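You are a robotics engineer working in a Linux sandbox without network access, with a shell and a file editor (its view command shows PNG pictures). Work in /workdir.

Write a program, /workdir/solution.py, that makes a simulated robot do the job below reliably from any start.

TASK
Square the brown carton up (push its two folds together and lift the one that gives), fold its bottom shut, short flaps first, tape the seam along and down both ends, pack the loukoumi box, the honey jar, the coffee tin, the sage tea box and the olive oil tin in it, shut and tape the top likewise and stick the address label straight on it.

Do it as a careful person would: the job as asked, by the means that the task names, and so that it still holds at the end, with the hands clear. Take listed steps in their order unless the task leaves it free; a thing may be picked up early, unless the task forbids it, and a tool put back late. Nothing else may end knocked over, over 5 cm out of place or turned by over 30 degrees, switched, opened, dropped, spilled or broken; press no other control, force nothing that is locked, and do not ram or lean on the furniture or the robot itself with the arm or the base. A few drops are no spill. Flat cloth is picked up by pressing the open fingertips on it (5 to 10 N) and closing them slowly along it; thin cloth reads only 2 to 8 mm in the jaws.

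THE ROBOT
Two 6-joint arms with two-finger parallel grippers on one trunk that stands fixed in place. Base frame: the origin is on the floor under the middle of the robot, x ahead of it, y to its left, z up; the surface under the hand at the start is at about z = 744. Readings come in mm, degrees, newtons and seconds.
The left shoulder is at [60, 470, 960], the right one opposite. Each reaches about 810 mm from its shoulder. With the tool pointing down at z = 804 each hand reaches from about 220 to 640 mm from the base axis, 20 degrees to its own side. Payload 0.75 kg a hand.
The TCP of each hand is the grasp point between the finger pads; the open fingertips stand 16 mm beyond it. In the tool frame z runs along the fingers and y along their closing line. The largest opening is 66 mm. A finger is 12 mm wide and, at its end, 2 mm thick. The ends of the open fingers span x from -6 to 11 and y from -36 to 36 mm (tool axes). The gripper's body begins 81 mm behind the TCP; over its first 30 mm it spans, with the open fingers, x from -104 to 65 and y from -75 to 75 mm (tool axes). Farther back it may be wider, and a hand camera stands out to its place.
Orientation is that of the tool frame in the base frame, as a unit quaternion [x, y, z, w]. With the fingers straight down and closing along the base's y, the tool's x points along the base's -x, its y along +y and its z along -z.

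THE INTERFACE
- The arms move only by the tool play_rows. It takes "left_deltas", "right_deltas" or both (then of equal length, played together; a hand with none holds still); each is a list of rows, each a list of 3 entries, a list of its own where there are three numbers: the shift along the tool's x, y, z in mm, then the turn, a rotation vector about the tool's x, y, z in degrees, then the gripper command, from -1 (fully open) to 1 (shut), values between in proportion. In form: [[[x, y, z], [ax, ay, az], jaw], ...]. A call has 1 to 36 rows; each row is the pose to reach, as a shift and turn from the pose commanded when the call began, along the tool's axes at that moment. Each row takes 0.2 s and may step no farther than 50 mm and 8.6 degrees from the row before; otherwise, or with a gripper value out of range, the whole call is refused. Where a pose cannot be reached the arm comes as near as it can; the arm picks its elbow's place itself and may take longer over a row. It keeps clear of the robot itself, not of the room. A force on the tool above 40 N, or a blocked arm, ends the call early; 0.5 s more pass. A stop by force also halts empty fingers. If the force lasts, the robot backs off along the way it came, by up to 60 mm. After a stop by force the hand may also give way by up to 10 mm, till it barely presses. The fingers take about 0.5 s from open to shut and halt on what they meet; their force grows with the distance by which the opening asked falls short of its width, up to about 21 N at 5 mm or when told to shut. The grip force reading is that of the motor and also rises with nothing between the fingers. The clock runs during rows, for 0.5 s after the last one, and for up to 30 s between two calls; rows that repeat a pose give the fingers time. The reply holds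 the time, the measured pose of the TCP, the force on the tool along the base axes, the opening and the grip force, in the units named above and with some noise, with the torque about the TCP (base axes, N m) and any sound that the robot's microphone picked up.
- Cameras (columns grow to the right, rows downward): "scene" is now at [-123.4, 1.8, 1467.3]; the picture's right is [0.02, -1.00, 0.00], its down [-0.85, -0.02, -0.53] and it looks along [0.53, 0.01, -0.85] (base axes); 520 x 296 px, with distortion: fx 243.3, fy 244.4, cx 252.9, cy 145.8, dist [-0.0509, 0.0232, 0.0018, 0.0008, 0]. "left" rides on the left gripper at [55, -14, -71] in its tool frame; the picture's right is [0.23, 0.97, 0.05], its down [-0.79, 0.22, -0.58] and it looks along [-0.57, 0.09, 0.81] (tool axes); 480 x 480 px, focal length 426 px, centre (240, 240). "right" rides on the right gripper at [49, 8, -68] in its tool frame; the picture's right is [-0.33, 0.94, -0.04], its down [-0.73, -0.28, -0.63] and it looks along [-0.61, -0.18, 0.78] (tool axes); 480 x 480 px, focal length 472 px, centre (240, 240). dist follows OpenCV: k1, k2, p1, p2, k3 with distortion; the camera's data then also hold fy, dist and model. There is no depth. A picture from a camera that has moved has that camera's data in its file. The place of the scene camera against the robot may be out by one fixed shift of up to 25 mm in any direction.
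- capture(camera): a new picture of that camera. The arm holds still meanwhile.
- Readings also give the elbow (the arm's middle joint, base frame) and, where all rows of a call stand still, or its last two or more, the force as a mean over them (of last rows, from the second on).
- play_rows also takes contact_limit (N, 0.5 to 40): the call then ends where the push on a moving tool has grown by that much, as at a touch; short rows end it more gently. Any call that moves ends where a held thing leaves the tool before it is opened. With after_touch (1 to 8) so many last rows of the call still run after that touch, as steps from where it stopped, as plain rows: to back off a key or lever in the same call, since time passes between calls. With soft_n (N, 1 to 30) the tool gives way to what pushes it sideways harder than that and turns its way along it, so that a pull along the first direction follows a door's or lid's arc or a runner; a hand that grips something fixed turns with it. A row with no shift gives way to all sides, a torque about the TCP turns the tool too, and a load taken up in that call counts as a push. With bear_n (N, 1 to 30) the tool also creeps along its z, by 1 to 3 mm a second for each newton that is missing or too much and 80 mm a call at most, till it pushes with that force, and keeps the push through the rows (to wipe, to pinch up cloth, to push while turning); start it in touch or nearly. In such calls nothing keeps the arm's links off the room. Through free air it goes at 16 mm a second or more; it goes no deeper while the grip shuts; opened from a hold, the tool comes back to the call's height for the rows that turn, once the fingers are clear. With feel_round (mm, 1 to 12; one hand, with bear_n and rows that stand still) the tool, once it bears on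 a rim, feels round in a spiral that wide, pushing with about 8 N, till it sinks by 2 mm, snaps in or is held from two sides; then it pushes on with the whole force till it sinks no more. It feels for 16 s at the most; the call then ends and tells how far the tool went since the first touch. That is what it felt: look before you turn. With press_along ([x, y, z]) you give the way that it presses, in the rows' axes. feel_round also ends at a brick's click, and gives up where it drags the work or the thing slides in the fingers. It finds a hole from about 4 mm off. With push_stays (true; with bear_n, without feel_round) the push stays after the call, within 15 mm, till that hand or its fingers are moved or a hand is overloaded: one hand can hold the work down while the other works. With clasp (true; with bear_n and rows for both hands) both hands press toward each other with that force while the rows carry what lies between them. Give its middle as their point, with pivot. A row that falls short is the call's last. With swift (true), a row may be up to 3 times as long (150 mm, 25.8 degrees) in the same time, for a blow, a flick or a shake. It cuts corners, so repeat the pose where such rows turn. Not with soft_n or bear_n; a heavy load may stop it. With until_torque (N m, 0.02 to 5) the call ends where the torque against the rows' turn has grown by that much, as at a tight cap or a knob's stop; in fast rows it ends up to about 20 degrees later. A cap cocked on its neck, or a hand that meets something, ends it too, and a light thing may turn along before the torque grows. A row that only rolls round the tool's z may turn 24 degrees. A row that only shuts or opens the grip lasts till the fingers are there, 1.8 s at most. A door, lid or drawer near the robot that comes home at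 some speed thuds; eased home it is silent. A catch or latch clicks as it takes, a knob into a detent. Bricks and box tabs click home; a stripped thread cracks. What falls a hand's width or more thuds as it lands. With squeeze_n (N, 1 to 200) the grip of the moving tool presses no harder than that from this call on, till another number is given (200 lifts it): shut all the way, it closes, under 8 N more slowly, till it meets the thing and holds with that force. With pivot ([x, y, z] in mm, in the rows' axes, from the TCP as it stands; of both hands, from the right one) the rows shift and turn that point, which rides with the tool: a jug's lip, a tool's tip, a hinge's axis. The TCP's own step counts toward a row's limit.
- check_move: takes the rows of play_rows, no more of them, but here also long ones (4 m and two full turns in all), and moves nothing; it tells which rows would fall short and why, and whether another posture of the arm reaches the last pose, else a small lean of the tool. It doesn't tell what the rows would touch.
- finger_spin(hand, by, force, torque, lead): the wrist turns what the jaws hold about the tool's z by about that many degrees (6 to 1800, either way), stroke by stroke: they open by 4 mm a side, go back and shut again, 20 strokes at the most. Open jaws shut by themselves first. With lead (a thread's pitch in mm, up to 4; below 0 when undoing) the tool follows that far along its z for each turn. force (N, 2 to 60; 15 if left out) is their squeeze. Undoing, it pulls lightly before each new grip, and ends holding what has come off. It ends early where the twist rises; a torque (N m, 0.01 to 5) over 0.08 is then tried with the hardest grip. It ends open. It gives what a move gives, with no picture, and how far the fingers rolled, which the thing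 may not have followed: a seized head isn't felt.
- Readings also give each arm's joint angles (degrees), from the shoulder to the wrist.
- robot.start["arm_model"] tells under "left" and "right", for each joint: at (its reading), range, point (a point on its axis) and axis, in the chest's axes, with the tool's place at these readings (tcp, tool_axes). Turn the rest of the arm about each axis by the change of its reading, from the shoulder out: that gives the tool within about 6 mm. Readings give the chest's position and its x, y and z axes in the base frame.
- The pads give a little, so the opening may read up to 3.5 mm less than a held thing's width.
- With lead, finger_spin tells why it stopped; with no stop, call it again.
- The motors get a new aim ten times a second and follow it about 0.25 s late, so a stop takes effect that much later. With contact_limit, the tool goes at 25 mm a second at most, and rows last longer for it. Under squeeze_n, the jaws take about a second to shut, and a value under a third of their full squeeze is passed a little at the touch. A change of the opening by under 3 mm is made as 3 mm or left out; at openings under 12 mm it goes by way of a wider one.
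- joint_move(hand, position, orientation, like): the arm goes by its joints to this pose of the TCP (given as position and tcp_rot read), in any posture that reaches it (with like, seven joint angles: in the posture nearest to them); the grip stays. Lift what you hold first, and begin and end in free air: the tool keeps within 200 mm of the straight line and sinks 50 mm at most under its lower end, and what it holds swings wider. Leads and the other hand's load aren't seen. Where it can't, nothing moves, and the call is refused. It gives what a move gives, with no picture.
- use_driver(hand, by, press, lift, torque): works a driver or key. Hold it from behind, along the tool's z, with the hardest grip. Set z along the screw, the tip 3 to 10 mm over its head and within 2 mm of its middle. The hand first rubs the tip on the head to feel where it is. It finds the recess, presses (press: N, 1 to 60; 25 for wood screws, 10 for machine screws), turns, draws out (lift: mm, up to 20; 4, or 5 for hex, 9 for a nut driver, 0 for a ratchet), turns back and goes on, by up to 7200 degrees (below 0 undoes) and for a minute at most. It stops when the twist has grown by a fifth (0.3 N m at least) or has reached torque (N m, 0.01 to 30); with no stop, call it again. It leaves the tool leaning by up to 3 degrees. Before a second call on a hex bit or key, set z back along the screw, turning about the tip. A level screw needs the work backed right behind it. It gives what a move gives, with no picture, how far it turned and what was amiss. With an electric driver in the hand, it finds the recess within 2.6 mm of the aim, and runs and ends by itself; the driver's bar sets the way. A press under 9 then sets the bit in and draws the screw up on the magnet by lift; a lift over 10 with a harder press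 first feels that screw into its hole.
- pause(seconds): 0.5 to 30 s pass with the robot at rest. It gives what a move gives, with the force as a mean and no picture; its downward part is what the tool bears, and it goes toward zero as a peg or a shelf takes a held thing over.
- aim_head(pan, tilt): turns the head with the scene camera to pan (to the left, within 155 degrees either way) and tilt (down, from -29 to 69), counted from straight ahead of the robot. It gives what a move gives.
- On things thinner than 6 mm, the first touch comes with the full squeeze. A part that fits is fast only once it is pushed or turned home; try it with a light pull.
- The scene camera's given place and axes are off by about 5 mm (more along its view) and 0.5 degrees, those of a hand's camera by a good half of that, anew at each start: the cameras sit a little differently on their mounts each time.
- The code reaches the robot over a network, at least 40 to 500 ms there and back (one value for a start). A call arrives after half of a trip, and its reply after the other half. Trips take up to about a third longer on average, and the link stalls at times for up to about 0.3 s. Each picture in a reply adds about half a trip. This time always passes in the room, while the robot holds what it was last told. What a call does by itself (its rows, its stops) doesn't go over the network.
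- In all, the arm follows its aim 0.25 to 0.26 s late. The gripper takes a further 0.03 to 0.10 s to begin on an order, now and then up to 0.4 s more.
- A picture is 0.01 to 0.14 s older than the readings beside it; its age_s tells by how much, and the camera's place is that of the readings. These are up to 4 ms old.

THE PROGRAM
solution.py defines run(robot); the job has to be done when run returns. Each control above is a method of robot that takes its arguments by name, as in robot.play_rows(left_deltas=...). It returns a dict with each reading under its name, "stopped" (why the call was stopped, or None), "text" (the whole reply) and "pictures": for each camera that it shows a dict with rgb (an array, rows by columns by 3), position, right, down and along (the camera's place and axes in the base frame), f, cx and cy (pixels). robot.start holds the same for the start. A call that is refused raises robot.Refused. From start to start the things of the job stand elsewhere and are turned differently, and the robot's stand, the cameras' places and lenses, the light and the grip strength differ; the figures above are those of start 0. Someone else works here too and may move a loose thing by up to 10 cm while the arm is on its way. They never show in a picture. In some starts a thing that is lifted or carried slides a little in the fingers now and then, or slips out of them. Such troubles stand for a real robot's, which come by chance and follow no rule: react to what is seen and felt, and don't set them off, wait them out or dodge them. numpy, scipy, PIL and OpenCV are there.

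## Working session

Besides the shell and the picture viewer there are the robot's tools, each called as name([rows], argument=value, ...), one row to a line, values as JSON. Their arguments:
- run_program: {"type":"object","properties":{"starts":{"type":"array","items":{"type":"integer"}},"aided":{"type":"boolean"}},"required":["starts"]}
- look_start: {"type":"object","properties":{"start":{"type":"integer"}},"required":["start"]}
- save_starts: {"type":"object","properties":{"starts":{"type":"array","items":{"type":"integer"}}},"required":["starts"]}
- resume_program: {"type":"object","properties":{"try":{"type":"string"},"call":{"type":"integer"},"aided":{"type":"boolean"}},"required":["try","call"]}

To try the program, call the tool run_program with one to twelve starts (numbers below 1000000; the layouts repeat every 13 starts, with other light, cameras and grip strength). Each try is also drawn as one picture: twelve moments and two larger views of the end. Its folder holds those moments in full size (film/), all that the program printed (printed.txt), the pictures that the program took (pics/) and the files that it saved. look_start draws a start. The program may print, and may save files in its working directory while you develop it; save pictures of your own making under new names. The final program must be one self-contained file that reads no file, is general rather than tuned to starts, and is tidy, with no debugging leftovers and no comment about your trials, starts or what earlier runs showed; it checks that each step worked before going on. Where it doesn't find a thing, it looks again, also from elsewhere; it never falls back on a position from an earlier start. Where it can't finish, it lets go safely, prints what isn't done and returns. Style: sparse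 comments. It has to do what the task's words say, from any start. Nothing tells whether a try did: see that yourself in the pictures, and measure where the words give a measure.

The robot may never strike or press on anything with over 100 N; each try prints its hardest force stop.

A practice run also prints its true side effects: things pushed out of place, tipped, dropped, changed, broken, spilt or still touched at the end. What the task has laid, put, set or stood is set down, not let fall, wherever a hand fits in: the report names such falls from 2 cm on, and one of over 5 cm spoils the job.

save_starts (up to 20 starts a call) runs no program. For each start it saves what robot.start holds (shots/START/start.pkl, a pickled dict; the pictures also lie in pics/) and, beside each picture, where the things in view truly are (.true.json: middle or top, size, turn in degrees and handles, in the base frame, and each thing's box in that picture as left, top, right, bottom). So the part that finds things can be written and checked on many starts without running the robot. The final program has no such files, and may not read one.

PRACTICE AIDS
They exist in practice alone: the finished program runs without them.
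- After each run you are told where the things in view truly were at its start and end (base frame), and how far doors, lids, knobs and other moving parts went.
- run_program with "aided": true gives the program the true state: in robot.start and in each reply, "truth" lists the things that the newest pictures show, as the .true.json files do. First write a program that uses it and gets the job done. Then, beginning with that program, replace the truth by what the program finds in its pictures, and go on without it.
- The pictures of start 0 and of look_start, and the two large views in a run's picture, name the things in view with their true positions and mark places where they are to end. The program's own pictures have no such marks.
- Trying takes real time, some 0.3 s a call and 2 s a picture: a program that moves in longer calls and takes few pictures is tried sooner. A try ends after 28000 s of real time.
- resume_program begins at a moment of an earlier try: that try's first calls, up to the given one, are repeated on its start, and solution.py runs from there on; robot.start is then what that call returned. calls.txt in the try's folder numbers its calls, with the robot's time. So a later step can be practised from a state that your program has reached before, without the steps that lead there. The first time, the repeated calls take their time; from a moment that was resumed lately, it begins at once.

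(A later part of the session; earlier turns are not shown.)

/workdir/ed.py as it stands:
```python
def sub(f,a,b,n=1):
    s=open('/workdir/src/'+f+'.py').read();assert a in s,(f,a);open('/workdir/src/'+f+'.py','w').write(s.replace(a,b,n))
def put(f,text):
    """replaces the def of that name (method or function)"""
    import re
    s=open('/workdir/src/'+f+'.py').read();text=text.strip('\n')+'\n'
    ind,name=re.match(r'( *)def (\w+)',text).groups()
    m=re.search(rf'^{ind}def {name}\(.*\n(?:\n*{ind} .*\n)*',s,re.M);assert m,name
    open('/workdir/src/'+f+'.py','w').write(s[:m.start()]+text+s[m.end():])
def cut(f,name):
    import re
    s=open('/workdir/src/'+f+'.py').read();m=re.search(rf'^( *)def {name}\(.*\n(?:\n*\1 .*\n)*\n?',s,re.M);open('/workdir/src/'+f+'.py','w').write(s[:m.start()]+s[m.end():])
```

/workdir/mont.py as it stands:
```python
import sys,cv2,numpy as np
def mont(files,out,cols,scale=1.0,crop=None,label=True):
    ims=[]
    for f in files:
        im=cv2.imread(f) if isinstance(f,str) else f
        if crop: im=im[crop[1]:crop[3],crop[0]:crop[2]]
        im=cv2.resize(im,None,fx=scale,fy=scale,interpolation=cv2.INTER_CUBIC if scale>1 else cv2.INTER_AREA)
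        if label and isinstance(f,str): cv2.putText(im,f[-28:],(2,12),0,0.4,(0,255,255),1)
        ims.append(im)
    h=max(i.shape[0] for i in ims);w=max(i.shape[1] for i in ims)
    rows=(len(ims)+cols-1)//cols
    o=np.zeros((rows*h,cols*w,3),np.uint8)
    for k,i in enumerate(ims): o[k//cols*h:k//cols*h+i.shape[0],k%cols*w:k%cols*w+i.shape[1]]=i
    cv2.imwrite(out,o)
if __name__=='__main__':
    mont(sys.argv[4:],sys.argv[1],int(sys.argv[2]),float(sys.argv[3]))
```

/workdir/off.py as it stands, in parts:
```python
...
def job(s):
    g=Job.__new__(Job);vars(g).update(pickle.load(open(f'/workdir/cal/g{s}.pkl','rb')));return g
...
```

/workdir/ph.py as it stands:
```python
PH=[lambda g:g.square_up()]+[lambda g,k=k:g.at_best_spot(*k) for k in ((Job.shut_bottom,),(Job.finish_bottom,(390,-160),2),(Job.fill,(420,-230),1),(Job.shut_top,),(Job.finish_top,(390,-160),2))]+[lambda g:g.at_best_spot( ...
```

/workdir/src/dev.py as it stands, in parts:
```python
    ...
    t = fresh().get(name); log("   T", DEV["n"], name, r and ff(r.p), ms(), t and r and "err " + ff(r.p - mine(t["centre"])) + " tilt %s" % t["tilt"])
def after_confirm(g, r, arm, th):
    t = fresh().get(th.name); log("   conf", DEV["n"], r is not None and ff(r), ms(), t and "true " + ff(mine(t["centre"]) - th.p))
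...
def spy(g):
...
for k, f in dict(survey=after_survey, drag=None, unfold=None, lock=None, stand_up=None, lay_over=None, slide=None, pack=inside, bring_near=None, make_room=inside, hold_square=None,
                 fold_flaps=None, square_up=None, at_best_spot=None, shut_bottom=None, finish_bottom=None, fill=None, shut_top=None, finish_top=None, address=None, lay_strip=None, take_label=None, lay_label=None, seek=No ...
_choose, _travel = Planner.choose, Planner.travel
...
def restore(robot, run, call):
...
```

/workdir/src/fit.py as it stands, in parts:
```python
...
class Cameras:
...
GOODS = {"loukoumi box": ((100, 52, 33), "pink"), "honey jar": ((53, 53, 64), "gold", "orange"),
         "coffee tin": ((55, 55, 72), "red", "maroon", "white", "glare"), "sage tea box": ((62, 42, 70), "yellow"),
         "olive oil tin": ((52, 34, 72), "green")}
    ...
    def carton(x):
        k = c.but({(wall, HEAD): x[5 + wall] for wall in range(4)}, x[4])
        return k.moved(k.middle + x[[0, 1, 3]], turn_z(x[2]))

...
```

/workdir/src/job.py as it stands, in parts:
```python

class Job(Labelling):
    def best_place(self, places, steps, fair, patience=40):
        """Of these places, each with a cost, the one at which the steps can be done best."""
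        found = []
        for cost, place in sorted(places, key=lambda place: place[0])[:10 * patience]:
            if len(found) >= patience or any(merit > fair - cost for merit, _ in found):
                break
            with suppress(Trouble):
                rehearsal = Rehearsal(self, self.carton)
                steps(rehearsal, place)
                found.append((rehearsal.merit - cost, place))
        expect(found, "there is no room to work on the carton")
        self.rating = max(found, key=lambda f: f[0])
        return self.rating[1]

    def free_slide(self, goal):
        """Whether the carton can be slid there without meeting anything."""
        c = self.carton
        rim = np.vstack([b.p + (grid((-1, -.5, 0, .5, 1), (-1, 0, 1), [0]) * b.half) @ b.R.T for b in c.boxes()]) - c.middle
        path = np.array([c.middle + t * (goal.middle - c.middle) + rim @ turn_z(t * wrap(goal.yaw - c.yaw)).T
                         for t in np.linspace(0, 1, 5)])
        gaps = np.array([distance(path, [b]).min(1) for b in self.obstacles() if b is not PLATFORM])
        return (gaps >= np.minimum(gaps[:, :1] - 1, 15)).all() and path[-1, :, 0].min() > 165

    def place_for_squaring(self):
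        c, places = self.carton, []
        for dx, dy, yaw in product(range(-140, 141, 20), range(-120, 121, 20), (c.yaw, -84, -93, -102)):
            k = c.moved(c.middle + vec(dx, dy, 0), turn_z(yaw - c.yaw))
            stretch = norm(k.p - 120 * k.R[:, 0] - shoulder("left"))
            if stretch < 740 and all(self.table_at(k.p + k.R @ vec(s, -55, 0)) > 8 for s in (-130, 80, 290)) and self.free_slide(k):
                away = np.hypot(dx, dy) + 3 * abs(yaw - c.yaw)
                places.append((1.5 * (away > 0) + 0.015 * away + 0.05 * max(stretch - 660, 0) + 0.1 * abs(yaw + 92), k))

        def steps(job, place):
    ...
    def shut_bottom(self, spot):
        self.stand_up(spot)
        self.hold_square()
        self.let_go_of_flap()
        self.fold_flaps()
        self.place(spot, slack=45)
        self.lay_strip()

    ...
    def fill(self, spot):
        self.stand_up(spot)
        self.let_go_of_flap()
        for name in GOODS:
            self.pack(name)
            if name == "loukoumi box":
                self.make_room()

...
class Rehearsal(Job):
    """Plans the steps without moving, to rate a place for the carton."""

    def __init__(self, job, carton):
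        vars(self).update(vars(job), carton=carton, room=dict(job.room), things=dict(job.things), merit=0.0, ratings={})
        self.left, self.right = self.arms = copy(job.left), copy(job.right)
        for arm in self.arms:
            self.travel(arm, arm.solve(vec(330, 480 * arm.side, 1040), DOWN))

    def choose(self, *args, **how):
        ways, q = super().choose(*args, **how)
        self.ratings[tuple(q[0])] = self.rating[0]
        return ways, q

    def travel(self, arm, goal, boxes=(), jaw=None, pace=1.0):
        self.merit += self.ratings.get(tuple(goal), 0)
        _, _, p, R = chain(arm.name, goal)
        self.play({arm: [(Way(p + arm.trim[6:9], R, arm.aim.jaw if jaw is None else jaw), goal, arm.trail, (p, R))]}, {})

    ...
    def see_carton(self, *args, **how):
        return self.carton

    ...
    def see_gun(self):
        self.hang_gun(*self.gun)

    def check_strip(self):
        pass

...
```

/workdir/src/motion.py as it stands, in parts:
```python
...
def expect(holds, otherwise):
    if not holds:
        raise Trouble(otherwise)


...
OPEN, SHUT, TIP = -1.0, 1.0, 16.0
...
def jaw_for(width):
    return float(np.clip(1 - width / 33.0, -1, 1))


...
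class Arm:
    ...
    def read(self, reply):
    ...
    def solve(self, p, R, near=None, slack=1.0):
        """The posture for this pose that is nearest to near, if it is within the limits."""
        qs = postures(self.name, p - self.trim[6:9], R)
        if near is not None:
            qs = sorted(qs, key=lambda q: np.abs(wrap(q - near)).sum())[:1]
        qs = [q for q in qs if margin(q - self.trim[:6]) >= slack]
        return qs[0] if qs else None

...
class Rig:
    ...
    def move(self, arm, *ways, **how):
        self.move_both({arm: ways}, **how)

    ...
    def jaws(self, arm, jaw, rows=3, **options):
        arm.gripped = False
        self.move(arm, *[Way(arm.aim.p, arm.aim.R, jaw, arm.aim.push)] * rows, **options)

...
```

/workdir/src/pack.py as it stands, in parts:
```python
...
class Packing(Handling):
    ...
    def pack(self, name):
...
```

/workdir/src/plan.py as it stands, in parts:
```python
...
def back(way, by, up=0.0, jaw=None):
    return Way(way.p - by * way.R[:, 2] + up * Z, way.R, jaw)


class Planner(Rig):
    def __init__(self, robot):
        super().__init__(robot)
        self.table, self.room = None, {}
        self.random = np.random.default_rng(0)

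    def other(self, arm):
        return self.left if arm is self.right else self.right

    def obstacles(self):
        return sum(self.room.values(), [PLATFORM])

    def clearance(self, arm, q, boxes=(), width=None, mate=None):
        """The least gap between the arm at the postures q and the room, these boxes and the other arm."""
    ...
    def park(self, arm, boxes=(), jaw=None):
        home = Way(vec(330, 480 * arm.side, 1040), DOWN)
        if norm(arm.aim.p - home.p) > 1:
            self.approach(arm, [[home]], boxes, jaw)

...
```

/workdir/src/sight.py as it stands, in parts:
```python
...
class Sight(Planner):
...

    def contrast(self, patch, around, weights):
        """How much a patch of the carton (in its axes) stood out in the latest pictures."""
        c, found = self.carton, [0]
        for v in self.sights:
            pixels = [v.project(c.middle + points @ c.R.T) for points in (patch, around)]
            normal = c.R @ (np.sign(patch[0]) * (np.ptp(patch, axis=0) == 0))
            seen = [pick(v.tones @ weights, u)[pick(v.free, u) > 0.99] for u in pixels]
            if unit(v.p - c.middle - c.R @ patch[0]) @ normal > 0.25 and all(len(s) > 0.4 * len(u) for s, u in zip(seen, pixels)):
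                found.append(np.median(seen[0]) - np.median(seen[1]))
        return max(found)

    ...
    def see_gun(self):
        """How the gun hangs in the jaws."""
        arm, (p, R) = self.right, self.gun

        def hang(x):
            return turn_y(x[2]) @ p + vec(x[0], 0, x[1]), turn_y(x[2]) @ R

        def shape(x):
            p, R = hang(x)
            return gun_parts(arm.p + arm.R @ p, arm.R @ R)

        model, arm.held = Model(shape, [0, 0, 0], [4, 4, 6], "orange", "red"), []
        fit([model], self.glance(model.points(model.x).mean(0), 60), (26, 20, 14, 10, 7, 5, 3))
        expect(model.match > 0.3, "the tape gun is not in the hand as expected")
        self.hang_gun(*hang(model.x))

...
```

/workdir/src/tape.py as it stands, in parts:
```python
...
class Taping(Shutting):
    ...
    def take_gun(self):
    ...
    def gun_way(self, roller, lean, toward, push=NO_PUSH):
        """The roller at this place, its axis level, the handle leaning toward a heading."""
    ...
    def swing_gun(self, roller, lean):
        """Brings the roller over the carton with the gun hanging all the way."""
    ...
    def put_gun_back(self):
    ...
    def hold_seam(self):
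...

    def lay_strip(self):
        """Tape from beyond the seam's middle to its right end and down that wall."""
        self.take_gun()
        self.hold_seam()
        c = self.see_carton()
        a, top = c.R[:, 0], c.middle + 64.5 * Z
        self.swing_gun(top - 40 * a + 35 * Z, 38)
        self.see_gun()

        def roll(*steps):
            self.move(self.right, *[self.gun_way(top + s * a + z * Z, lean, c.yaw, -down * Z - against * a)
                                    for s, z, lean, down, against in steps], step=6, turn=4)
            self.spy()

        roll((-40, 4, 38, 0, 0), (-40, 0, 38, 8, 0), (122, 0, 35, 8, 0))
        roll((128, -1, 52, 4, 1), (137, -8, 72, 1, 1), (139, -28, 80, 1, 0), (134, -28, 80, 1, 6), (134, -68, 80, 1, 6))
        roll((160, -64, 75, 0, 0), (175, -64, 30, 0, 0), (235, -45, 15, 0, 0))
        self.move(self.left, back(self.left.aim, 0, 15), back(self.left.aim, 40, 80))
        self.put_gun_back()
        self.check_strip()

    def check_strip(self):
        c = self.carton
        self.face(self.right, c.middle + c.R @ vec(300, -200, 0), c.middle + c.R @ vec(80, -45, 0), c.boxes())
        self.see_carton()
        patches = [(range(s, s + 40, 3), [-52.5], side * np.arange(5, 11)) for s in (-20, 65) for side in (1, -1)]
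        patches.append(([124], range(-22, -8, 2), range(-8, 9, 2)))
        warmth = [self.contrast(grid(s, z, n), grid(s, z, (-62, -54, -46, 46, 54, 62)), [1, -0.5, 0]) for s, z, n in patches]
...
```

```bash
cd /workdir; for s in 10 7 9; do echo "--- $s"; ./lc 089:$s | grep -v spy | tail -14; ./lg 089:$s | tail -1; done; echo --- 2; ./lc 089:2 | grep -v spy | tail -50;./lg 089:2 | tail -1
```

```text
--- 10
== 115 fold_flaps 243s
 C 138 (479 -190 876) y-83 t0 o87 H[46 81 51 89] 0.70/571 err (-2 0 0) y0.4 o-0 H[-2 -8 -3 0]
== 138 lay_strip 305s
 T 139 red tape gun 577 -520 774 0.76/80 None
 G 147 7 -36 243 0.55/129 true 1 -32 246
 C 151 (479 -191 876) y-83 t0 o87 H[90 90 90 90] 0.82/313 err (-1 -1 0) y0.2 o-0 H[0 0 0 0]
 G 154 7 -36 246 0.36/174 true -2 -34 246
155 !! rip, rip, rip, rip, rip
160 !! snap
 T 168 red tape gun 577 -520 774 0.89/70 err -2 -2 0 tilt 0
 C 172 (480 -191 876) y-84 t0 o88 H[90 90 90 90] 0.81/545 err (-1 0 0) y-0.3 o0 H[0 0 0 0]
 dbg 61 55 48 52 1
172 TROUBLE lay_strip the tape does not lie along the seam and down the end
FAIL shut_bottom > lay_strip > check_strip > expect <run_path>.Trouble: the tape does not lie along the seam and down the end
FAIL shut_bottom > lay_strip > check_strip > expect <run_path>.Trouble: the tape does not lie along the seam and down the end
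--- 7
== 0 survey 0s
 found 7 off 3 5 3 worst 1 1 1 C (0 -1 0) y-0.0 o0 H[0 0 0 0]
== 61 square_up 116s
== 61 drag 135s
 C 65 (350 -278 750) y-98 t0 o2 H[2 1 0 0] 0.69/403 err (3 -2 0) y0.2 o0 H[2 nan 0 nan]
== 65 unfold 157s
 C 73 (348 -262 796) y-99 t0 o37 H[2 1 -1 0] 0.76/322 err (-1 -2 -1) y-0.0 o0 H[2 1 -1 0]
 C 80 (351 -242 827) y-98 t0 o93 H[0 0 0 0] 0.57/397 0.57/397 err (1 -1 0) y-0.5 o0 H[0 0 0 0]
== 80 lock 194s
80 TROUBLE lock no room for the left hand (-0 mm)
FAIL square_up > lock > approach > choose <run_path>.Trouble: no room for the left hand (-0 mm)
FAIL square_up > lock > approach > choose <run_path>.Trouble: no room for the left hand (-0 mm)
--- 9
 C 116 (397 -177 863) y-90 t0 o80 H[-1 1 0 36] 0.57/338 0.58/343 err (0 0 -1) y1.5 o1 H[4 1 -1 2]
== 116 hold_square 281s
 C 124 (398 -196 863) y-91 t0 o88 H[-1 2 3 90] 0.80/427 err (1 -1 1) y-0.4 o0 H[0 2 2 -24]
== 124 fold_flaps 298s
 C 147 (415 -196 863) y-82 t0 o88 H[47 85 52 86] 0.71/480 err (-1 0 1) y0.1 o-0 H[-1 -4 -1 -2]
== 147 slide 390 -175 761 -10 369s
 C 152 (390 -173 863) y-93 t0 o90 H[49 91 52 86] 0.66/297 err (0 -1 1) y-0.5 o0 H[2 3 1 -1]
== 152 lay_strip 383s
 T 153 red tape gun 436 -572 763 0.70/89 err 0 1 4 tilt 0
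 G 161 7 -36 234 0.57/136 true 9 -37 240
 C 165 (390 -172 863) y-92 t0 o90 H[90 90 90 90] 0.77/260 err (0 0 1) y-0.2 o0 H[0 0 0 0]
168 TROUBLE see_gun the tape gun is not in the hand as expected
 G 168 7 -36 234 0.24/154 true 6 -37 236
FAIL shut_bottom > lay_strip > see_gun > expect <run_path>.Trouble: the tape gun is not in the hand as expected
FAIL shut_bottom > lay_strip > see_gun > expect <run_path>.Trouble: the tape gun is not in the hand as expected
--- 2
 C 220 (467 -174 879) y-92 t0 o88 H[90 90 90 90] 0.78/446 err (-1 1 0) y-0.4 o0 H[0 0 0 0]
== 220 lay_strip 605s
 T 221 red tape gun 648 -554 777 0.86/97 err 0 0 0 tilt 0
 G 229 5 -36 234 0.57/158 true 9 -38 238
 C 233 (467 -174 879) y-92 t0 o88 H[90 90 90 90] 0.73/318 err (-1 0 0) y-0.3 o1 H[0 0 0 0]
 G 236 5 -36 235 0.44/195 true 8 -36 236
237 !! rip, rip, rip, rip, rip
240 !! rip
243 !! snap
 T 250 red tape gun 648 -554 777 0.80/94 err -1 2 0 tilt 0
 C 254 (468 -173 879) y-91 t0 o88 H[90 90 90 90] 0.80/646 err (-1 1 0) y-0.3 o0 H[0 0 0 0]
 dbg 55 60 63 62 39
== 254 lay_over 726s
 C 262 (472 -176 832) y-91 t0 o92 H[2 1 0 1] 0.78/407 err (-1 1 1) y-0.2 o-0 H[nan 1 0 1]
== 262 fill 465 -225 778 763s
== 262 stand_up 465 -225 778 763s
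 C 271 (468 -228 800) y-92 t0 o93 H[2 1 0 1] 0.77/290 err (-1 1 0) y-0.1 o1 H[0 1 -1 1]
 C 275 (467 -227 800) y-93 t0 o93 H[1 0 0 1] 0.83/354 err (-2 1 0) y-0.6 o1 H[0 0 0 1]
== 275 pack loukoumi box 808s
 T 276 loukoumi box 451 88 763 0.65/48 err -4 -8 0 tilt 0
== 276 bring_near 809s
 conf 279 1 0 0 0.68/79 true 4 8 0
 T 289 loukoumi box 390 25 763 0.69/49 err -7 -5 0 tilt 0
 conf 291 2 2 0 0.68/70 true 7 5 0
 C 301 (467 -227 800) y-93 t0 o93 H[1 1 0 1] 0.84/307 err (-2 1 0) y-0.6 o1 H[0 1 0 1]
 in lou(17 16) y-49 t3 z-1
== 301 make_room 866s
 C 306 (467 -228 800) y-93 t0 o93 H[1 1 0 2] 0.75/380 err (-2 1 0) y-0.5 o1 H[-1 1 0 2]
 in lou(86 9) y-90 t0 z3
== 306 pack honey jar 881s
 T 307 honey jar 404 289 780 0.71/49 err 1 2 -1 tilt 0
== 307 bring_near 882s
 conf 310 0 0 0 0.95/73 true -1 -2 1
 T 320 honey jar 365 0 780 0.72/47 err 2 -1 -1 tilt 0
 conf 322 -1 3 0 0.95/55 true -2 1 1
 C 331 (467 -228 800) y-93 t0 o93 H[0 1 0 2] 0.90/273 err (-2 1 0) y-0.5 o1 H[-1 1 0 2]
 in hon(-72 -37) y0 t0 z3
== 331 pack coffee tin 938s
 T 332 coffee tin 456 227 782 0.79/45 err 2 1 0 tilt 0
== 332 bring_near 939s
 conf 335 -1 0 0 0.95/56 true -2 -1 0
 T 345 coffee tin 390 25 782 0.85/44 err -2 1 0 tilt 0
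 conf 347 3 1 0 0.94/51 true 2 -1 0
 C 356 (468 -228 800) y-93 t0 o94 H[0 1 -1 3] 0.87/278 err (-1 1 0) y-0.8 o1 H[-1 1 -1 3]
 in cof(7 -42) y38 t0 z-1
== 356 pack sage tea box 997s
 T 357 sage tea box 527 31 780 0.71/45 err 0 1 0 tilt 0
== 357 bring_near 997s
 in cof(7 -42) y38 t0 z-1
FAIL fill > pack > bring_near > draw_out TypeError: after_confirm() takes 4 positional arguments but 5 were given
FAIL fill > pack > bring_near > draw_out TypeError: after_confirm() takes 4 positional arguments but 5 were given
```

```bash
cd /workdir && cat pick.py sc.py; ./lg 089:10 | sed -n '/G 154/,$p' | cut -c1-190; python3 pick.py 089:10 3 1 156 159 161 171 172
```

```text
#!/usr/bin/env python3
"""pick.py RUN cols scale n1 n2 ... : chosen pictures"""
import sys,cv2,numpy as np,pickle,os
from mont import mont
from sheet import rundir
V=pickle.load(open(rundir(sys.argv[1])+'/views.pkl','rb'));ims=[]
for n in map(int,sys.argv[4:]):
    v=V[n] if n<0 else min(V,key=lambda v:abs(v['n']-n));im=v['rgb'][:,:,::-1];c=v['hand'] or 'scene'
    if v['hand']: im=np.rot90(im,int(np.round(np.degrees(np.arctan2(v['R'][2,0],-v['R'][2,1]))/90))).copy()
    else:
        q=(np.array([400,-150,850])-v['p'])@v['R'];u=q[:2]/q[2]*v['focal']+v['centre'];w=int(v['focal'][0]*float(os.environ.get('Z',0.75)))
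        im=cv2.resize(cv2.getRectSubPix(im.copy(),(w,w),tuple(u)),(480,480),interpolation=cv2.INTER_CUBIC)
    im=(255*(im/255.)**0.75).astype(np.uint8);cv2.putText(im,str(v['n'])+c[0],(3,26),0,1,(0,255,255),2);ims.append(im)
mont(ims,'/workdir/v/a.png',int(sys.argv[2]),float(sys.argv[3]))
"""sc.py RUN n : replays the see_* call that ended at call n and draws the fit"""
from off import *
import off
def replay(run,n,draw=True):
    V=views(run);S=[s for s in pickle.load(open(rundir(run)+'/seen.pkl','rb')) if s[1]<n][-1]
    g=Job.__new__(Job);d,o=pickle.loads(S[2]);vars(g).update(d);todo=[V[k] for k in sorted(V) if k>S[1]]
    def look(arm=None):
        v=[v for v in todo if v.hand==(arm and arm.name)][0];v.tones=tones(v.rgb)-g.blue[v.hand];v.free=clear_of_arms(v,g.arms);v.maps={};return v
    g.look=look;F=[];old=off.fit
    def f(ms,vs,*a,**k): old(ms,vs,*a,**k);F.append((ms[0],vs))
    off.fit=f
    try: getattr(g,S[0])(*pickle.loads(S[3]) if len(S)>3 else ())
    except Trouble as e: print(e)
    off.fit=old
    m,vs=max(F,key=lambda f:f[0].match)
    if draw: print(['%.2f'%f[0].match for f in F],m.x)
    return g,[i for i in (crop(v,m,400,paint=p) for p in (0,1)[:1+('P' in os.environ)] for v in vs) if i is not None] if draw else m
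if __name__=='__main__':
    mont(sum((replay(sys.argv[1],int(n))[1] for n in sys.argv[2:]),[]),'v/a.png',3,1)
 G 154 7 -36 246 0.36/174 true -2 -34 246
155 !! rip, rip, rip, rip, rip
155 r p [498 -422 1158] e [0.9 1.7 -4 ] [-0.2 0.6 0.1] q [-10 20 50 40 111 3] F [-13 3 -6] w 21.8
156 pic scene
 spy 156 (481 -190 877) y-83 t0 o88 H[90 90 90 90] roller s 113 z 0 o 5 lean 36 F 2 -2 14 | -13 3 -6
157 r p [513 -555 1015] e [0.4 1.5 -1.9] [-0.1 0.1 0.3] q [-32 43 61 68 117 -22] F [-1 2 -2] w 21.8
158 r p [513 -554 951] e [-0.4 4.8 0.2] [0.6 0.3 0.8] q [-32 50 64 68 116 -30] F [1 -4 -1] w 22.8
159 pic scene
 spy 159 (481 -190 877) y-83 t0 o88 H[90 90 90 90] roller s 136 z -86 o 5 lean 75 F 3 -2 14 | 1 -4 -1
160 !! snap
160 r p [502 -458 1107] e [1 -0.8 -0.1] [0.2 -0.1 -0.2] q [-13 18 62 34 103 -7] F [3 -0 -9] w 22.8
161 r p [502 -456 1141] e [1.1 -1.2 -1.4] [0.4 -0 -0.6] q [-6 19 51 19 109 -2] F [-15 2 -13] w 22.8
162 pic scene
 spy 162 (481 -190 877) y-83 t0 o88 H[90 90 90 90] roller s 258 z -47 o 12 lean 9 F 3 -2 14 | -15 2 -13
163 l p [462 -52 1043] e [-0.4 1.2 3.2] [-0 -0.2 0.4] q [42 34 63 56 44 113] F [13 -12 0] w 66.0
164 r p [509 -456 946] e [1.2 -0.8 1.3] [-0.2 0.2 -0 ] q [13 5 119 -56 35 91] F [1 1 4] w 21.8
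165 r p [486 -520 776] e [2.3 0.6 -0.1] [-0 -0.4 -0.2] q [-8 32 102 3 45 7] F [-9 1 1] w 21.8
166 r p [486 -520 775] e [1.6 0.5 -0.3] [0.1 -0.1 0 ] q [-8 32 102 3 45 6] F [-10 2 3] w 66.0
167 r p [485 -521 874] e [1.2 -0.4 0 ] [0.1 -0.5 -0.3] q [-8 21 99 3 60 6] F [1 -0 -5] w 66.0
168 pic scene
 T 168 red tape gun 577 -520 774 0.89/70 err -2 -2 0 tilt 0
 chose r 13 of 270 score -1.1 gap 124.7 tilt 25 toward 129 [-2 31 56 20 109 -88]
169 r p [515 -420 1020] e [0.6 -0.6 -1.4] [0.2 -0.4 -0.5] q [-3 31 57 22 107 -84] F [-15 1 -5] w 66.0
170 pic scene
171 pic left
172 pic right
 C 172 (480 -191 876) y-84 t0 o88 H[90 90 90 90] 0.81/545 err (-1 0 0) y-0.3 o0 H[0 0 0 0]
 dbg 61 55 48 52 1
172 TROUBLE lay_strip the tape does not lie along the seam and down the end
FAIL shut_bottom > lay_strip > check_strip > expect <run_path>.Trouble: the tape does not lie along the seam and down the end
```

View /workdir/v/a.png

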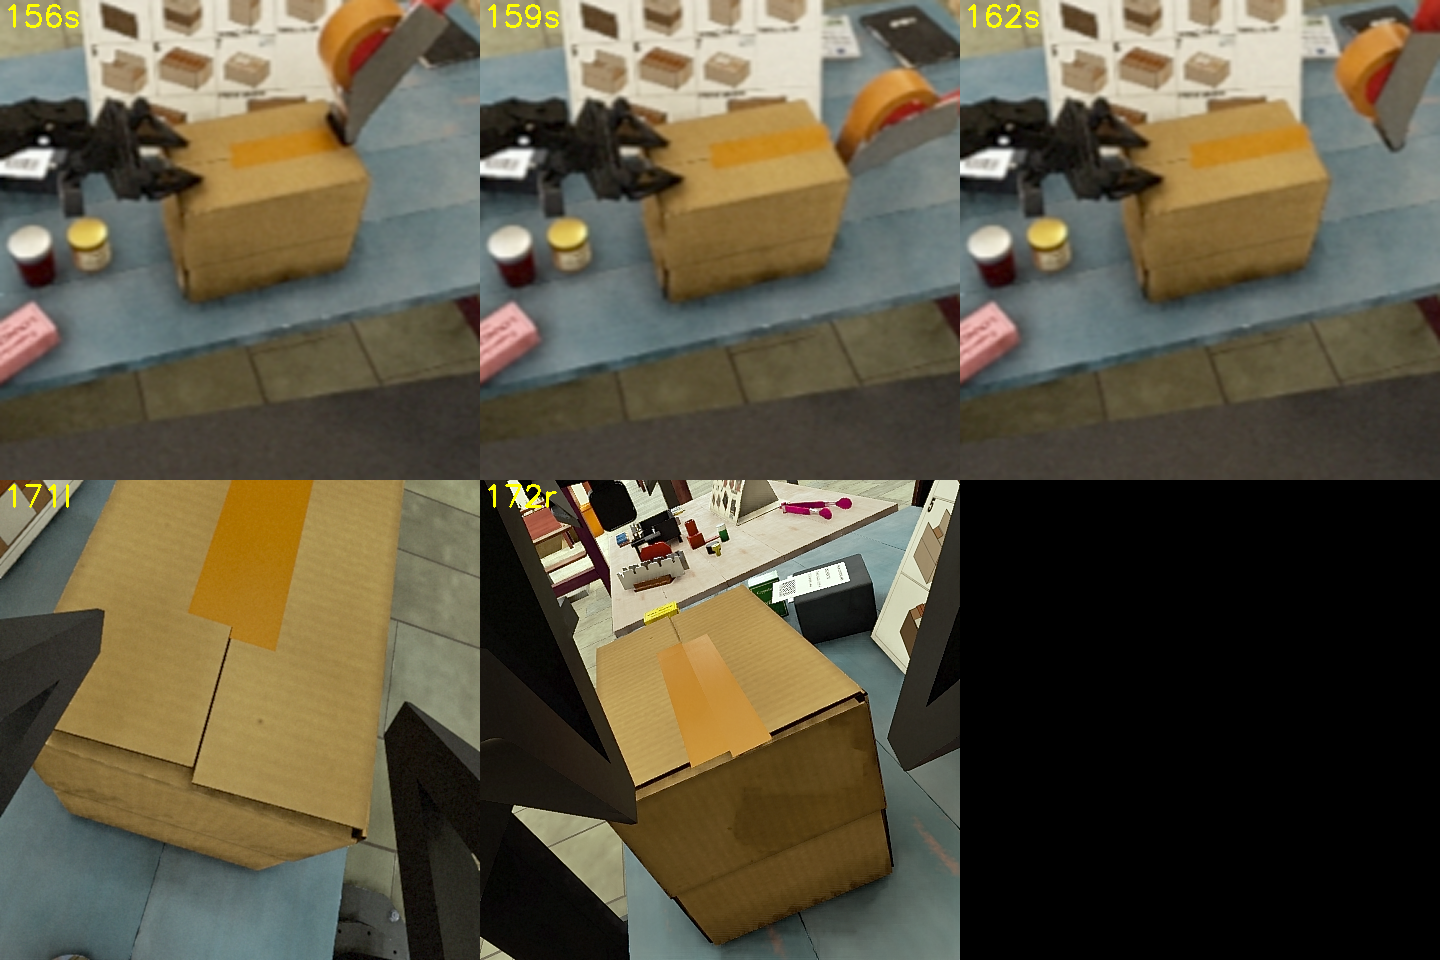

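```bash
cd /workdir && for r in 089:2 084:4 085:4 086:4; do echo == $r; ./lg $r | grep -B4 -A0 'z -[5-9][0-9] o .* lean [6-9]' | grep -v pic | cut -c1-150; done; ./lg 089:2 | grep -e ' G ' -e dbg; python3 sc.py 089:9 161 168
```

```text
== 089:2
155 r p [439 -540 1004] e [-2.1 -0 0.2] [0.2 0.3 0.4] q [-34 29 92 58 112 -41] F [-4 3 -2] w 21.8
156 !! rip
156 r p [441 -538 953] e [0 0.3 0.9] [0.4 -0.3 -0.3] q [-34 35 94 58 109 -48] F [1 -6 -0] w 22.0
 spy 157 (467 -176 879) y-92 t0 o88 H[90 90 90 90] roller s 136 z -79 o 7 lean 77 F 5 -3 19 | 1 -6 0
--
239 r p [446 -534 1002] e [-0.3 0.7 -0.6] [-0.3 -0 0.2] q [-34 28 93 60 109 -41] F [0 -1 -2] w 21.8
240 !! rip
240 r p [445 -531 952] e [-1.6 1.6 0.7] [0.2 0.3 0.2] q [-34 34 96 59 107 -48] F [2 -7 0] w 22.0
 spy 241 (469 -173 880) y-91 t0 o88 H[90 90 90 90] roller s 135 z -78 o 7 lean 78 F -2 2 15 | 2 -7 0
== 084:4
== 085:4
== 086:4
 G 144 -2 -36 239 0.47/217 true 0 -38 243
 G 152 -8 -36 240 0.38/227 true -3 -36 241
 dbg 47 43 46 39 35
 G 229 5 -36 234 0.57/158 true 9 -38 238
 G 236 5 -36 235 0.44/195 true 8 -36 236
 dbg 55 60 63 62 39
['0.57'] [-9.3  4.8 -1. ]
the tape gun is not in the hand as expected
['0.24'] [-0.5  2.9 -1.6]
```

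View /workdir/v/a.png

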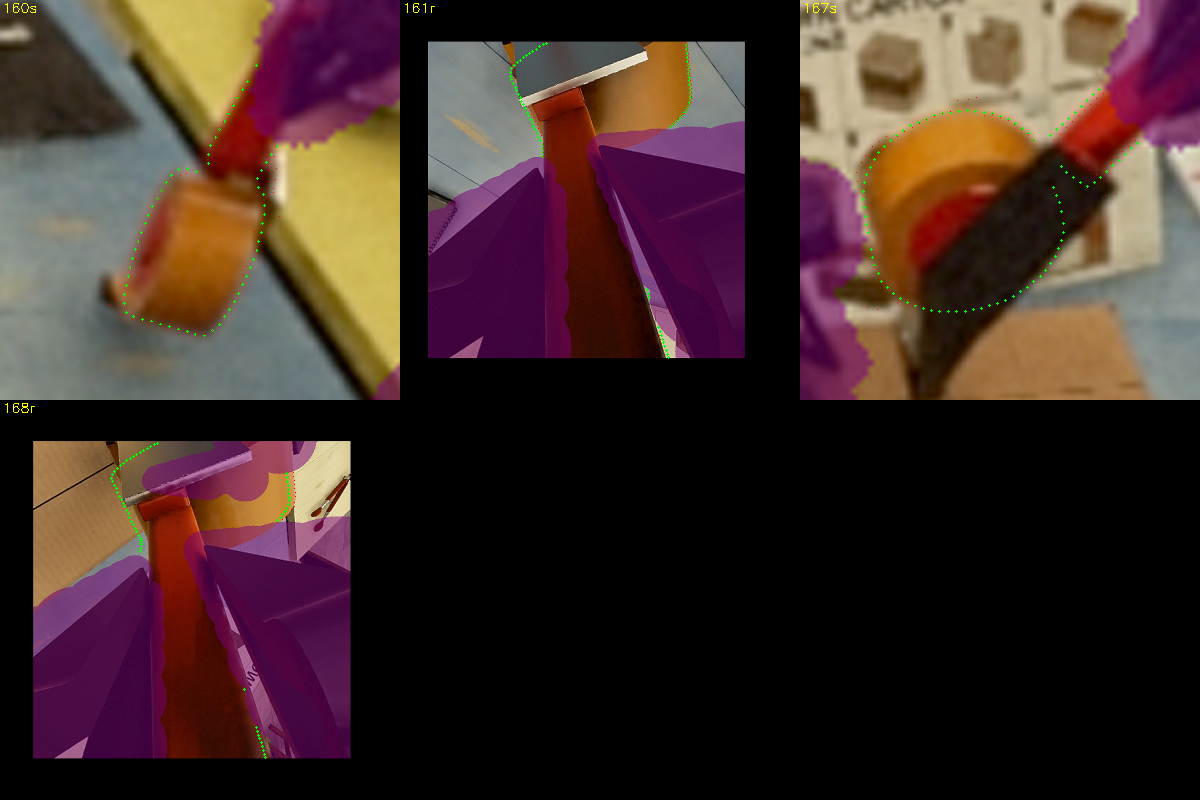

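```bash
cd /workdir && ./lg 089:2 | grep -B3 dbg | grep right; python3 pick.py 089:2 2 1 170 254
```

```text
177 pic right
254 pic right
```

View /workdir/v/a.png

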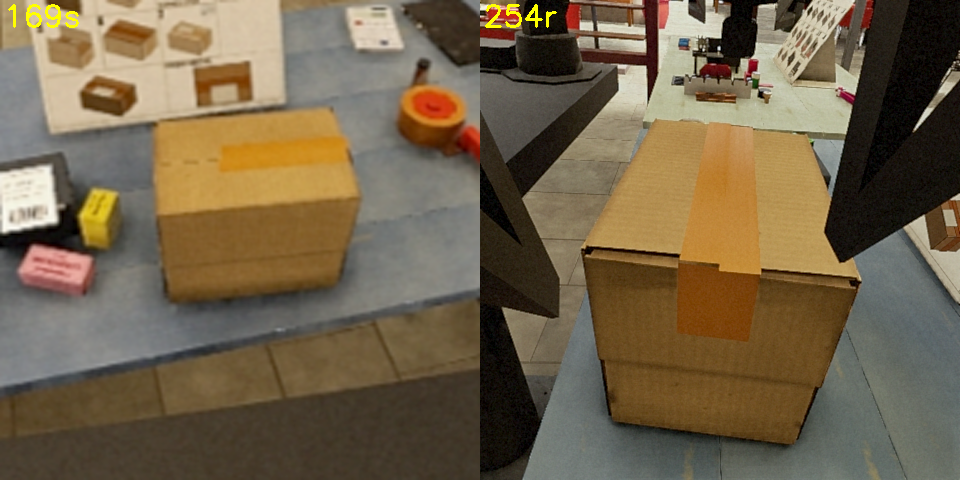

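```bash
cd /workdir && python3 - <<'E'
from ed import *
sub('dev','def after_confirm(g, r, arm, th):','def after_confirm(g, r, arm, th, *a):')
sub('sight','expect(model.match > 0.3, "the tape gun is not in the hand as expected")','expect(model.match > 0.12 and arm.width > 15, "the tape gun is not in the hand as expected")')
put('plan','''
    def approach(self, arm, options, boxes=(), jaw=None, least=2.0, **how):
        """Chooses a path, if need be one that grazes something, and goes to its beginning; gives the rest of it."""
        width = None if jaw is None else 33 * (1 - jaw)
        try:
            ways, q = self.choose(arm, options, boxes, width, least=least, **how)
        except Trouble:
            ways, q = self.choose(arm, options, boxes, width, least=least - self.leeway, **how)
        self.travel(arm, q[0], boxes[0] if len(boxes) and isinstance(boxes[0], list) else boxes, jaw)
        return ways[1:]

    def withdraw(self, arm, boxes):
        """Backs the hand straight out of whatever it is in."""
        paths = []
        for by, up in ((0, 1), (0.4, 0.9), (0.7, 0.7), (0.9, 0.3), (1, 0), (1, -0.15)):
            ways, gaps = [], [self.clearance(arm, arm.aim_q, boxes)]
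            while gaps[-1] < 25 and len(ways) < 16:
                way = back(ways[-1] if ways else arm.aim, 14 * by, 14 * up)
                q = arm.solve(way.p, way.R, arm.aim_q, 2)
                if q is None:
                    break
                ways.append(way)
                gaps.append(self.clearance(arm, q, boxes))
            paths.append((sum(np.minimum(gaps, 3) - 3) + min(gaps[-1], 25), ways))
        self.move(arm, *max(paths, key=lambda path: path[0])[1], step=10)
''')
sub('plan','class Planner(Rig):\n','class Planner(Rig):\n    leeway = 6.0\n\n')
put('tape','''
    def lay_strip(self):
        """Tape from beyond the seam's middle to its right end and down that wall."""
        self.take_gun()
        self.hold_seam()
        c, arm = self.see_carton(), self.right
        a, top = c.R[:, 0], c.middle + 64.5 * Z
        self.swing_gun(top - 40 * a + 35 * Z, 38)
        self.see_gun()

        def roll(*steps):
            self.move(arm, *[self.gun_way(top + s * a + z * Z, lean, c.yaw, -down * Z - against * a)
                             for s, z, lean, down, against in steps], step=6, turn=4)
            self.spy()

        roll((-40, 4, 38, 0, 0), (-40, 0, 38, 8, 0), (122, 0, 35, 8, 0))
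        roll((128, -1, 52, 4, 1), (137, -8, 72, 1, 1), (139, -26, 80, 1, 0))
        wall = 134
        for z in (-26, -28, -40, -54, -68):
            roll((wall, z, 80, 1, 6.5))
            wall -= np.clip(1.3 * (arm.aim.p - arm.p) @ a, -1, 6)
            self.debug(wall)
        roll((160, -64, 75, 0, 0), (175, -64, 30, 0, 0), (235, -45, 15, 0, 0))
        self.move(self.left, back(self.left.aim, 0, 15), back(self.left.aim, 40, 80))
        self.put_gun_back()
        self.check_strip()
''')
sub('job','class Job(Labelling):\n','''class Job(Labelling):
    def attempt(self, step, *args, tries=3):
        for _ in range(tries - 1):
            try:
                return step(*args)
            except Trouble as why:
                print(f"Once more, as {why}.")
                self.let_go()
                self.find_carton()
        return step(*args)

    def let_go(self):
        """Puts back what the hands hold and takes them out of the way."""
        boxes = self.carton.boxes() if self.carton else []
        for arm in self.arms:
            if arm is self.right and self.gun and arm.width > 15:
                self.withdraw(arm, boxes)
                self.put_gun_back()
            arm.load, arm.push_at, arm.held = 0.0, np.zeros(3), []
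            self.jaws(arm, jaw_for(arm.width + 12), squeeze_n=200)
            self.withdraw(arm, boxes)
        self.gun = None
        for arm in self.arms:
            self.park(arm, boxes, OPEN)

''')
s=open('src/job.py').read()
s=s.replace('self.lay_strip()','self.attempt(self.lay_strip)').replace('self.pack(name)','self.attempt(self.pack, name)')
s=s.replace('''    def choose(self, *args, **how):
        ways, q = super()''','''    def attempt(self, step, *args, **how):
        return step(*args)

    def choose(self, *args, **how):
        ways, q = super()''').replace('''place for the carton."""

    def __init__''','''place for the carton."""

    leeway = 0.0

    def __init__''')
open('src/job.py','w').write(s)
sub('sight','    def contrast(self','''    def find_carton(self):
        self.see_carton(5)

    def contrast(self''')
sub('dev','seek=None)','seek=None, let_go=None)')
E
cat > e2.py <<'E'
def main(robot):
    g=restore(robot,'089_start2',356)
    for name in list(GOODS)[3:]: g.attempt(g.pack,name)
    for f in PH[4:]: f(g)
    return g
E
./mk e2.py && python3 dry.py 2
```

```text
2 == 512 end 38s
```

resume_program(try="runs/089_start2", call=356, aided=true)

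```text
start 2: the program ran to its end; ended at 1299 s after 90 calls; force stops 1, the hardest at 40 N; side effects: gift carton back top is still touched; gift carton front top is still touched; picture: runs/090_start2/film.png
truly, at the start (base frame, mm): loukoumi box middle [449.0, 97.0, 759.0], turned 67.0 degrees; brown carton inside top [385.0, -204.0, 827.0], turned -77.0 degrees; honey jar middle [397.0, 288.0, 777.0], turned 61.0 degrees; coffee tin middle [449.0, 226.0, 778.0], turned 116.0 degrees; sage tea box middle [521.0, 31.0, 776.0], turned -22.0 degrees; olive oil tin middle [603.0, 247.0, 778.0], turned -44.0 degrees; address label middle [540.0, 130.0, 819.0], turned -85.0 degrees; wind shield middle [426.0, 755.0, 789.0], turned 6.0 degrees; notched rail middle [434.0, 735.0, 775.0], turned 4.0 degrees; notched rail middle [437.0, 700.0, 775.0], turned 4.0 degrees; slotted rack middle [429.0, 721.0, 753.0], turned 6.0 degrees; brown carton left bottom flap middle [334.0, -175.0, 752.0], turned to 0.0 degrees (shut 90.0, open 0.0); brown carton front bottom flap middle [339.0, -215.0, 745.0], turned to 0.0 degrees (shut 90.0, open 0.0); brown carton left wall middle [419.0, -154.0, 752.0], turned to 2.0 degrees (shut 90.0, open 0.0); brown carton back bottom flap middle [377.0, -370.0, 755.0], turned to 0.0 degrees (shut 90.0, open 0.0); brown carton left top flap middle [504.0, -134.0, 752.0], turned to 0.0 degrees (shut 90.0, open 0.0)
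truly, at the end (base frame, mm): brown carton middle [377.0, -184.0, 796.0], turned 87.0 degrees; honey jar middle [426.0, -111.0, 784.0], turned 87.0 degrees; coffee tin middle [417.0, -189.0, 781.0], turned 125.0 degrees; sage tea box middle [495.0, -209.0, 781.0], turned -6.0 degrees; olive oil tin middle [501.0, -129.0, 785.0], turned -148.0 degrees; address label middle [540.0, 130.0, 819.0], turned -85.0 degrees; brown carton right top flap middle [466.0, -104.0, 843.0], turned to 89.7 degrees (shut 90.0, open 0.0); brown carton front top flap middle [382.0, -184.0, 887.0], turned to 6.0 degrees (shut 90.0, open 0.0); brown carton right wall middle [467.0, -64.0, 796.0], turned to 87.6 degrees (shut 90.0, open 0.0); brown carton left top flap middle [453.0, -266.0, 843.0], turned to 89.7 degrees (shut 90.0, open 0.0); brown carton back top flap middle [501.0, -185.0, 847.0], turned to 89.8 degrees (shut 90.0, open 0.0); brown carton right bottom flap middle [466.0, -104.0, 749.0], turned to 89.7 degrees (shut 90.0, open 0.0); brown carton back wall middle [541.0, -187.0, 796.0], turned to 92.4 degrees (shut 90.0, open 0.0); brown carton front bottom flap middle [418.0, -186.0, 745.0], turned to 90.0 degrees (shut 90.0, open 0.0); brown carton back bottom flap middle [501.0, -185.0, 745.0], turned to 90.0 degrees (shut 90.0, open 0.0); label feeder middle [566.0, 132.0, 781.0], turned -85.0 degrees
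truly, parts that move: brown carton left bottom flap turns from 90 (shut) to 0 (open) degrees: 0 at the start, 0 to 121.9 on the way, 89.9 at the end; brown carton front bottom flap turns from 90 (shut) to 0 (open) degrees: 0 at the start, -4.6 to 90.3 on the way, 90 at the end; brown carton left wall turns from 90 (shut) to 0 (open) degrees: 2 at the start, 2 to 97.5 on the way, 87.6 at the end; brown carton back bottom flap turns from 90 (shut) to 0 (open) degrees: 0 at the start, -5.8 to 90.3 on the way, 90 at the end; brown carton left top flap turns from 90 (shut) to 0 (open) degrees: 0 at the start, 0 to 98.2 on the way, 89.7 at the end; brown carton back wall turns from 90 (shut) to 0 (open) degrees: 178 at the start, 82.5 to 178 on the way, 92.4 at the end; brown carton front top flap turns from 90 (shut) to 0 (open) degrees: 0 at the start, -6.1 to 6.1 on the way, 6 at the end; brown carton back top flap turns from 90 (shut) to 0 (open) degrees: 0 at the start, -1.9 to 90.3 on the way, 89.8 at the end
```

```bash
cd /workdir && ./lc 090 | head -30; ./lg 090 | sed -n '/fold_flaps/,$p' | cut -c1-170; python3 pick.py 090 3 0.8 -3 -2 -1;  ls runs/090_start2/film
```

```text
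== 356 pack sage tea box 807s
 T 357 sage tea box 527 31 780 0.71/45 err 0 1 0 tilt 0
== 357 bring_near 808s
 conf 366 3 1 0 0.95/55 true 4 -1 0
== 367 seek sage tea box 827s
 T 374 sage tea box 506 -10 781 0.65/17 0.69/45 None
== 374 bring_near 841s
 conf 376 -2 -1 0 0.92/36 true 0 -2 -1
 T 386 sage tea box 365 0 781 0.90/49 err -3 0 1 tilt 0
 conf 388 2 2 0 0.95/57 true 3 0 -1
 C 397 (468 -228 800) y-93 t0 o94 H[0 1 -1 3] 0.86/291 err (-1 1 0) y-1.0 o1 H[-2 1 -1 3]
 in sag(21 37) y87 t5 z-1
== 397 pack olive oil tin 889s
 T 398 olive oil tin 610 248 782 0.89/42 err 1 2 0 tilt 0
== 398 bring_near 889s
 conf 401 1 -2 0 0.95/59 true -1 -2 0
 T 411 olive oil tin 365 0 782 0.83/45 err -2 1 0 tilt 0
 conf 413 2 1 0 0.95/52 true 2 -1 0
 C 422 (467 -228 800) y-93 t0 o94 H[-1 1 0 4] 0.90/278 err (-1 1 0) y-0.7 o1 H[-2 1 0 4]
 in sag(21 37) y87 t5 z-1 oli(-60 38) y-54 t0 z3
 dbg 134
 dbg 134
 dbg 134
 dbg 134
 dbg 134
 dbg 134
 dbg 134
 dbg 134
 dbg 134
 dbg 134
== 428 fold_flaps 958s
 chose r 0 of 6 score -5.6 gap 49.9 tilt 42 toward 119 [12 36 87 42 76 77]
429 r p [546 -366 932] e [-0.6 0 1.8] [0.1 -0.2 0.1] q [-0 40 63 33 95 29] F [2 1 -3] w 65.8
430 r p [540 -365 943] e [-0.8 0.1 1.9] [0.2 -0.2 0.2] q [-1 40 62 34 98 68] F [-4 0 -4] w 65.8
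431 r p [529 -338 910] e [0.2 -0.2 2 ] [-0.1 -0.5 0.1] q [2 40 70 34 91 66] F [16 -0 -1] w 65.8
 chose l 7 of 30 score -1.3 gap 8.6 tilt 38 toward -83 [49 50 64 33 38 35]
432 l p [437 31 888] e [3.6 -0.5 1.3] [-0.4 -0.1 0.5] q [40 33 84 42 42 24] F [-9 7 1] w 65.8
433 r p [528 -251 852] e [-1.5 4.7 -3.5] [-0.7 0.7 0.1] q [7 50 72 56 85 53] F [2 3 13] w 65.8
433 l p [438 -58 842] e [9.9 4.4 9.2] [-0.8 -0.7 0.7] q [47 49 64 36 40 36] F [0 6 19] w 66.0
434 pic scene
 spy 434 (468 -185 800) y-92 t0 o92 H[0 98 0 89] tips -115 -29 -33 | 50 -44 58 F 0 6 19 | 2 3 13
435 !! stopped in row 23 (right hand): the held thing left the tool; the commanded pose is now the measured one 
436 r p [483 -253 867] e [-0.7 4.6 -2.3] [0.1 0.7 -0.3] q [10 26 114 81 51 -30] F [3 4 3] w 32.2
437 r p [466 -248 871] e [4.5 4.3 14.4] [2.6 -3.5 2 ] q [13 35 87 40 77 72] F [-10 -4 25] w 65.0
438 pic scene
 spy 438 (466 -186 800) y-93 t0 o92 H[0 90 90 104] tips -115 -20 -35 | 52 -59 -1 F -1 0 1 | -10 -4 25
439 l p [444 -42 934] e [17.7 4.9 26.5] [-2.5 -1.2 2.2] q [46 40 64 32 47 42] F [1 -2 -7] w 65.8
 chose l 230 of 256 score -7.2 gap 2.2 tilt 64 toward -78 [43 56 59 82 32 -7]
440 l p [531 -71 917] e [19.1 10.1 30.6] [-2.4 -2.1 2.4] q [40 53 56 78 34 1] F [-9 8 4] w 0.0
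441 l p [516 -81 891] e [3.8 -0.1 3.9] [-0.5 -0.5 0.6] q [41 56 55 77 35 2] F [-10 8 3] w 0.0
442 l p [503 -79 860] e [0.9 1.5 0.4] [-0.1 -0 -0.1] q [42 56 60 84 34 -7] F [0 3 15] w 0.0
443 r p [483 -294 927] e [-1.3 0 -1.2] [0 0.4 -0.2] q [8 33 79 35 89 80] F [1 1 -6] w 65.8
 chose r 0 of 6 score -4.3 gap 23.6 tilt 42 toward 55 [19 17 122 79 24 52]
444 r p [378 -281 907] e [-0.1 -0 -2.5] [0 0.2 -0.1] q [12 1 139 83 41 52] F [2 -0 3] w 65.8
445 r p [391 -250 881] e [-1.6 -0.9 -0.8] [-0.5 0.3 0.5] q [18 9 136 92 37 46] F [-5 -3 4] w 65.8
446 !! stopped in row 7 (right hand): the force on the tool passed its limit at 40 N (the readings are from after the stop); the commanded pose is now the measured one 
446 r p [405 -242 890] e [11.9 8.5 33.9] [-0.4 -4.4 0.3] q [15 14 136 106 48 30] F [-1 -1 1] w 65.8
446 TROUBLE fold_flaps the arm was stopped: stopped in row 7 (right hand): the force on the tool passed its limit at 40 N (the readings are from after the stop); the comm
FAIL shut_top > fold_flaps > fold_long_flap > play > check <run_path>.Trouble: the arm was stopped: stopped in row 7 (right hand): the force on the tool passed its limit 
00_0s.png
01_56s.png
02_98s.png
03_174s.png
04_299s.png
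05_435s.png
06_693s.png
07_912s.png
08_1039s.png
09_1156s.png
10_1222s.png
11_1299s.png
```

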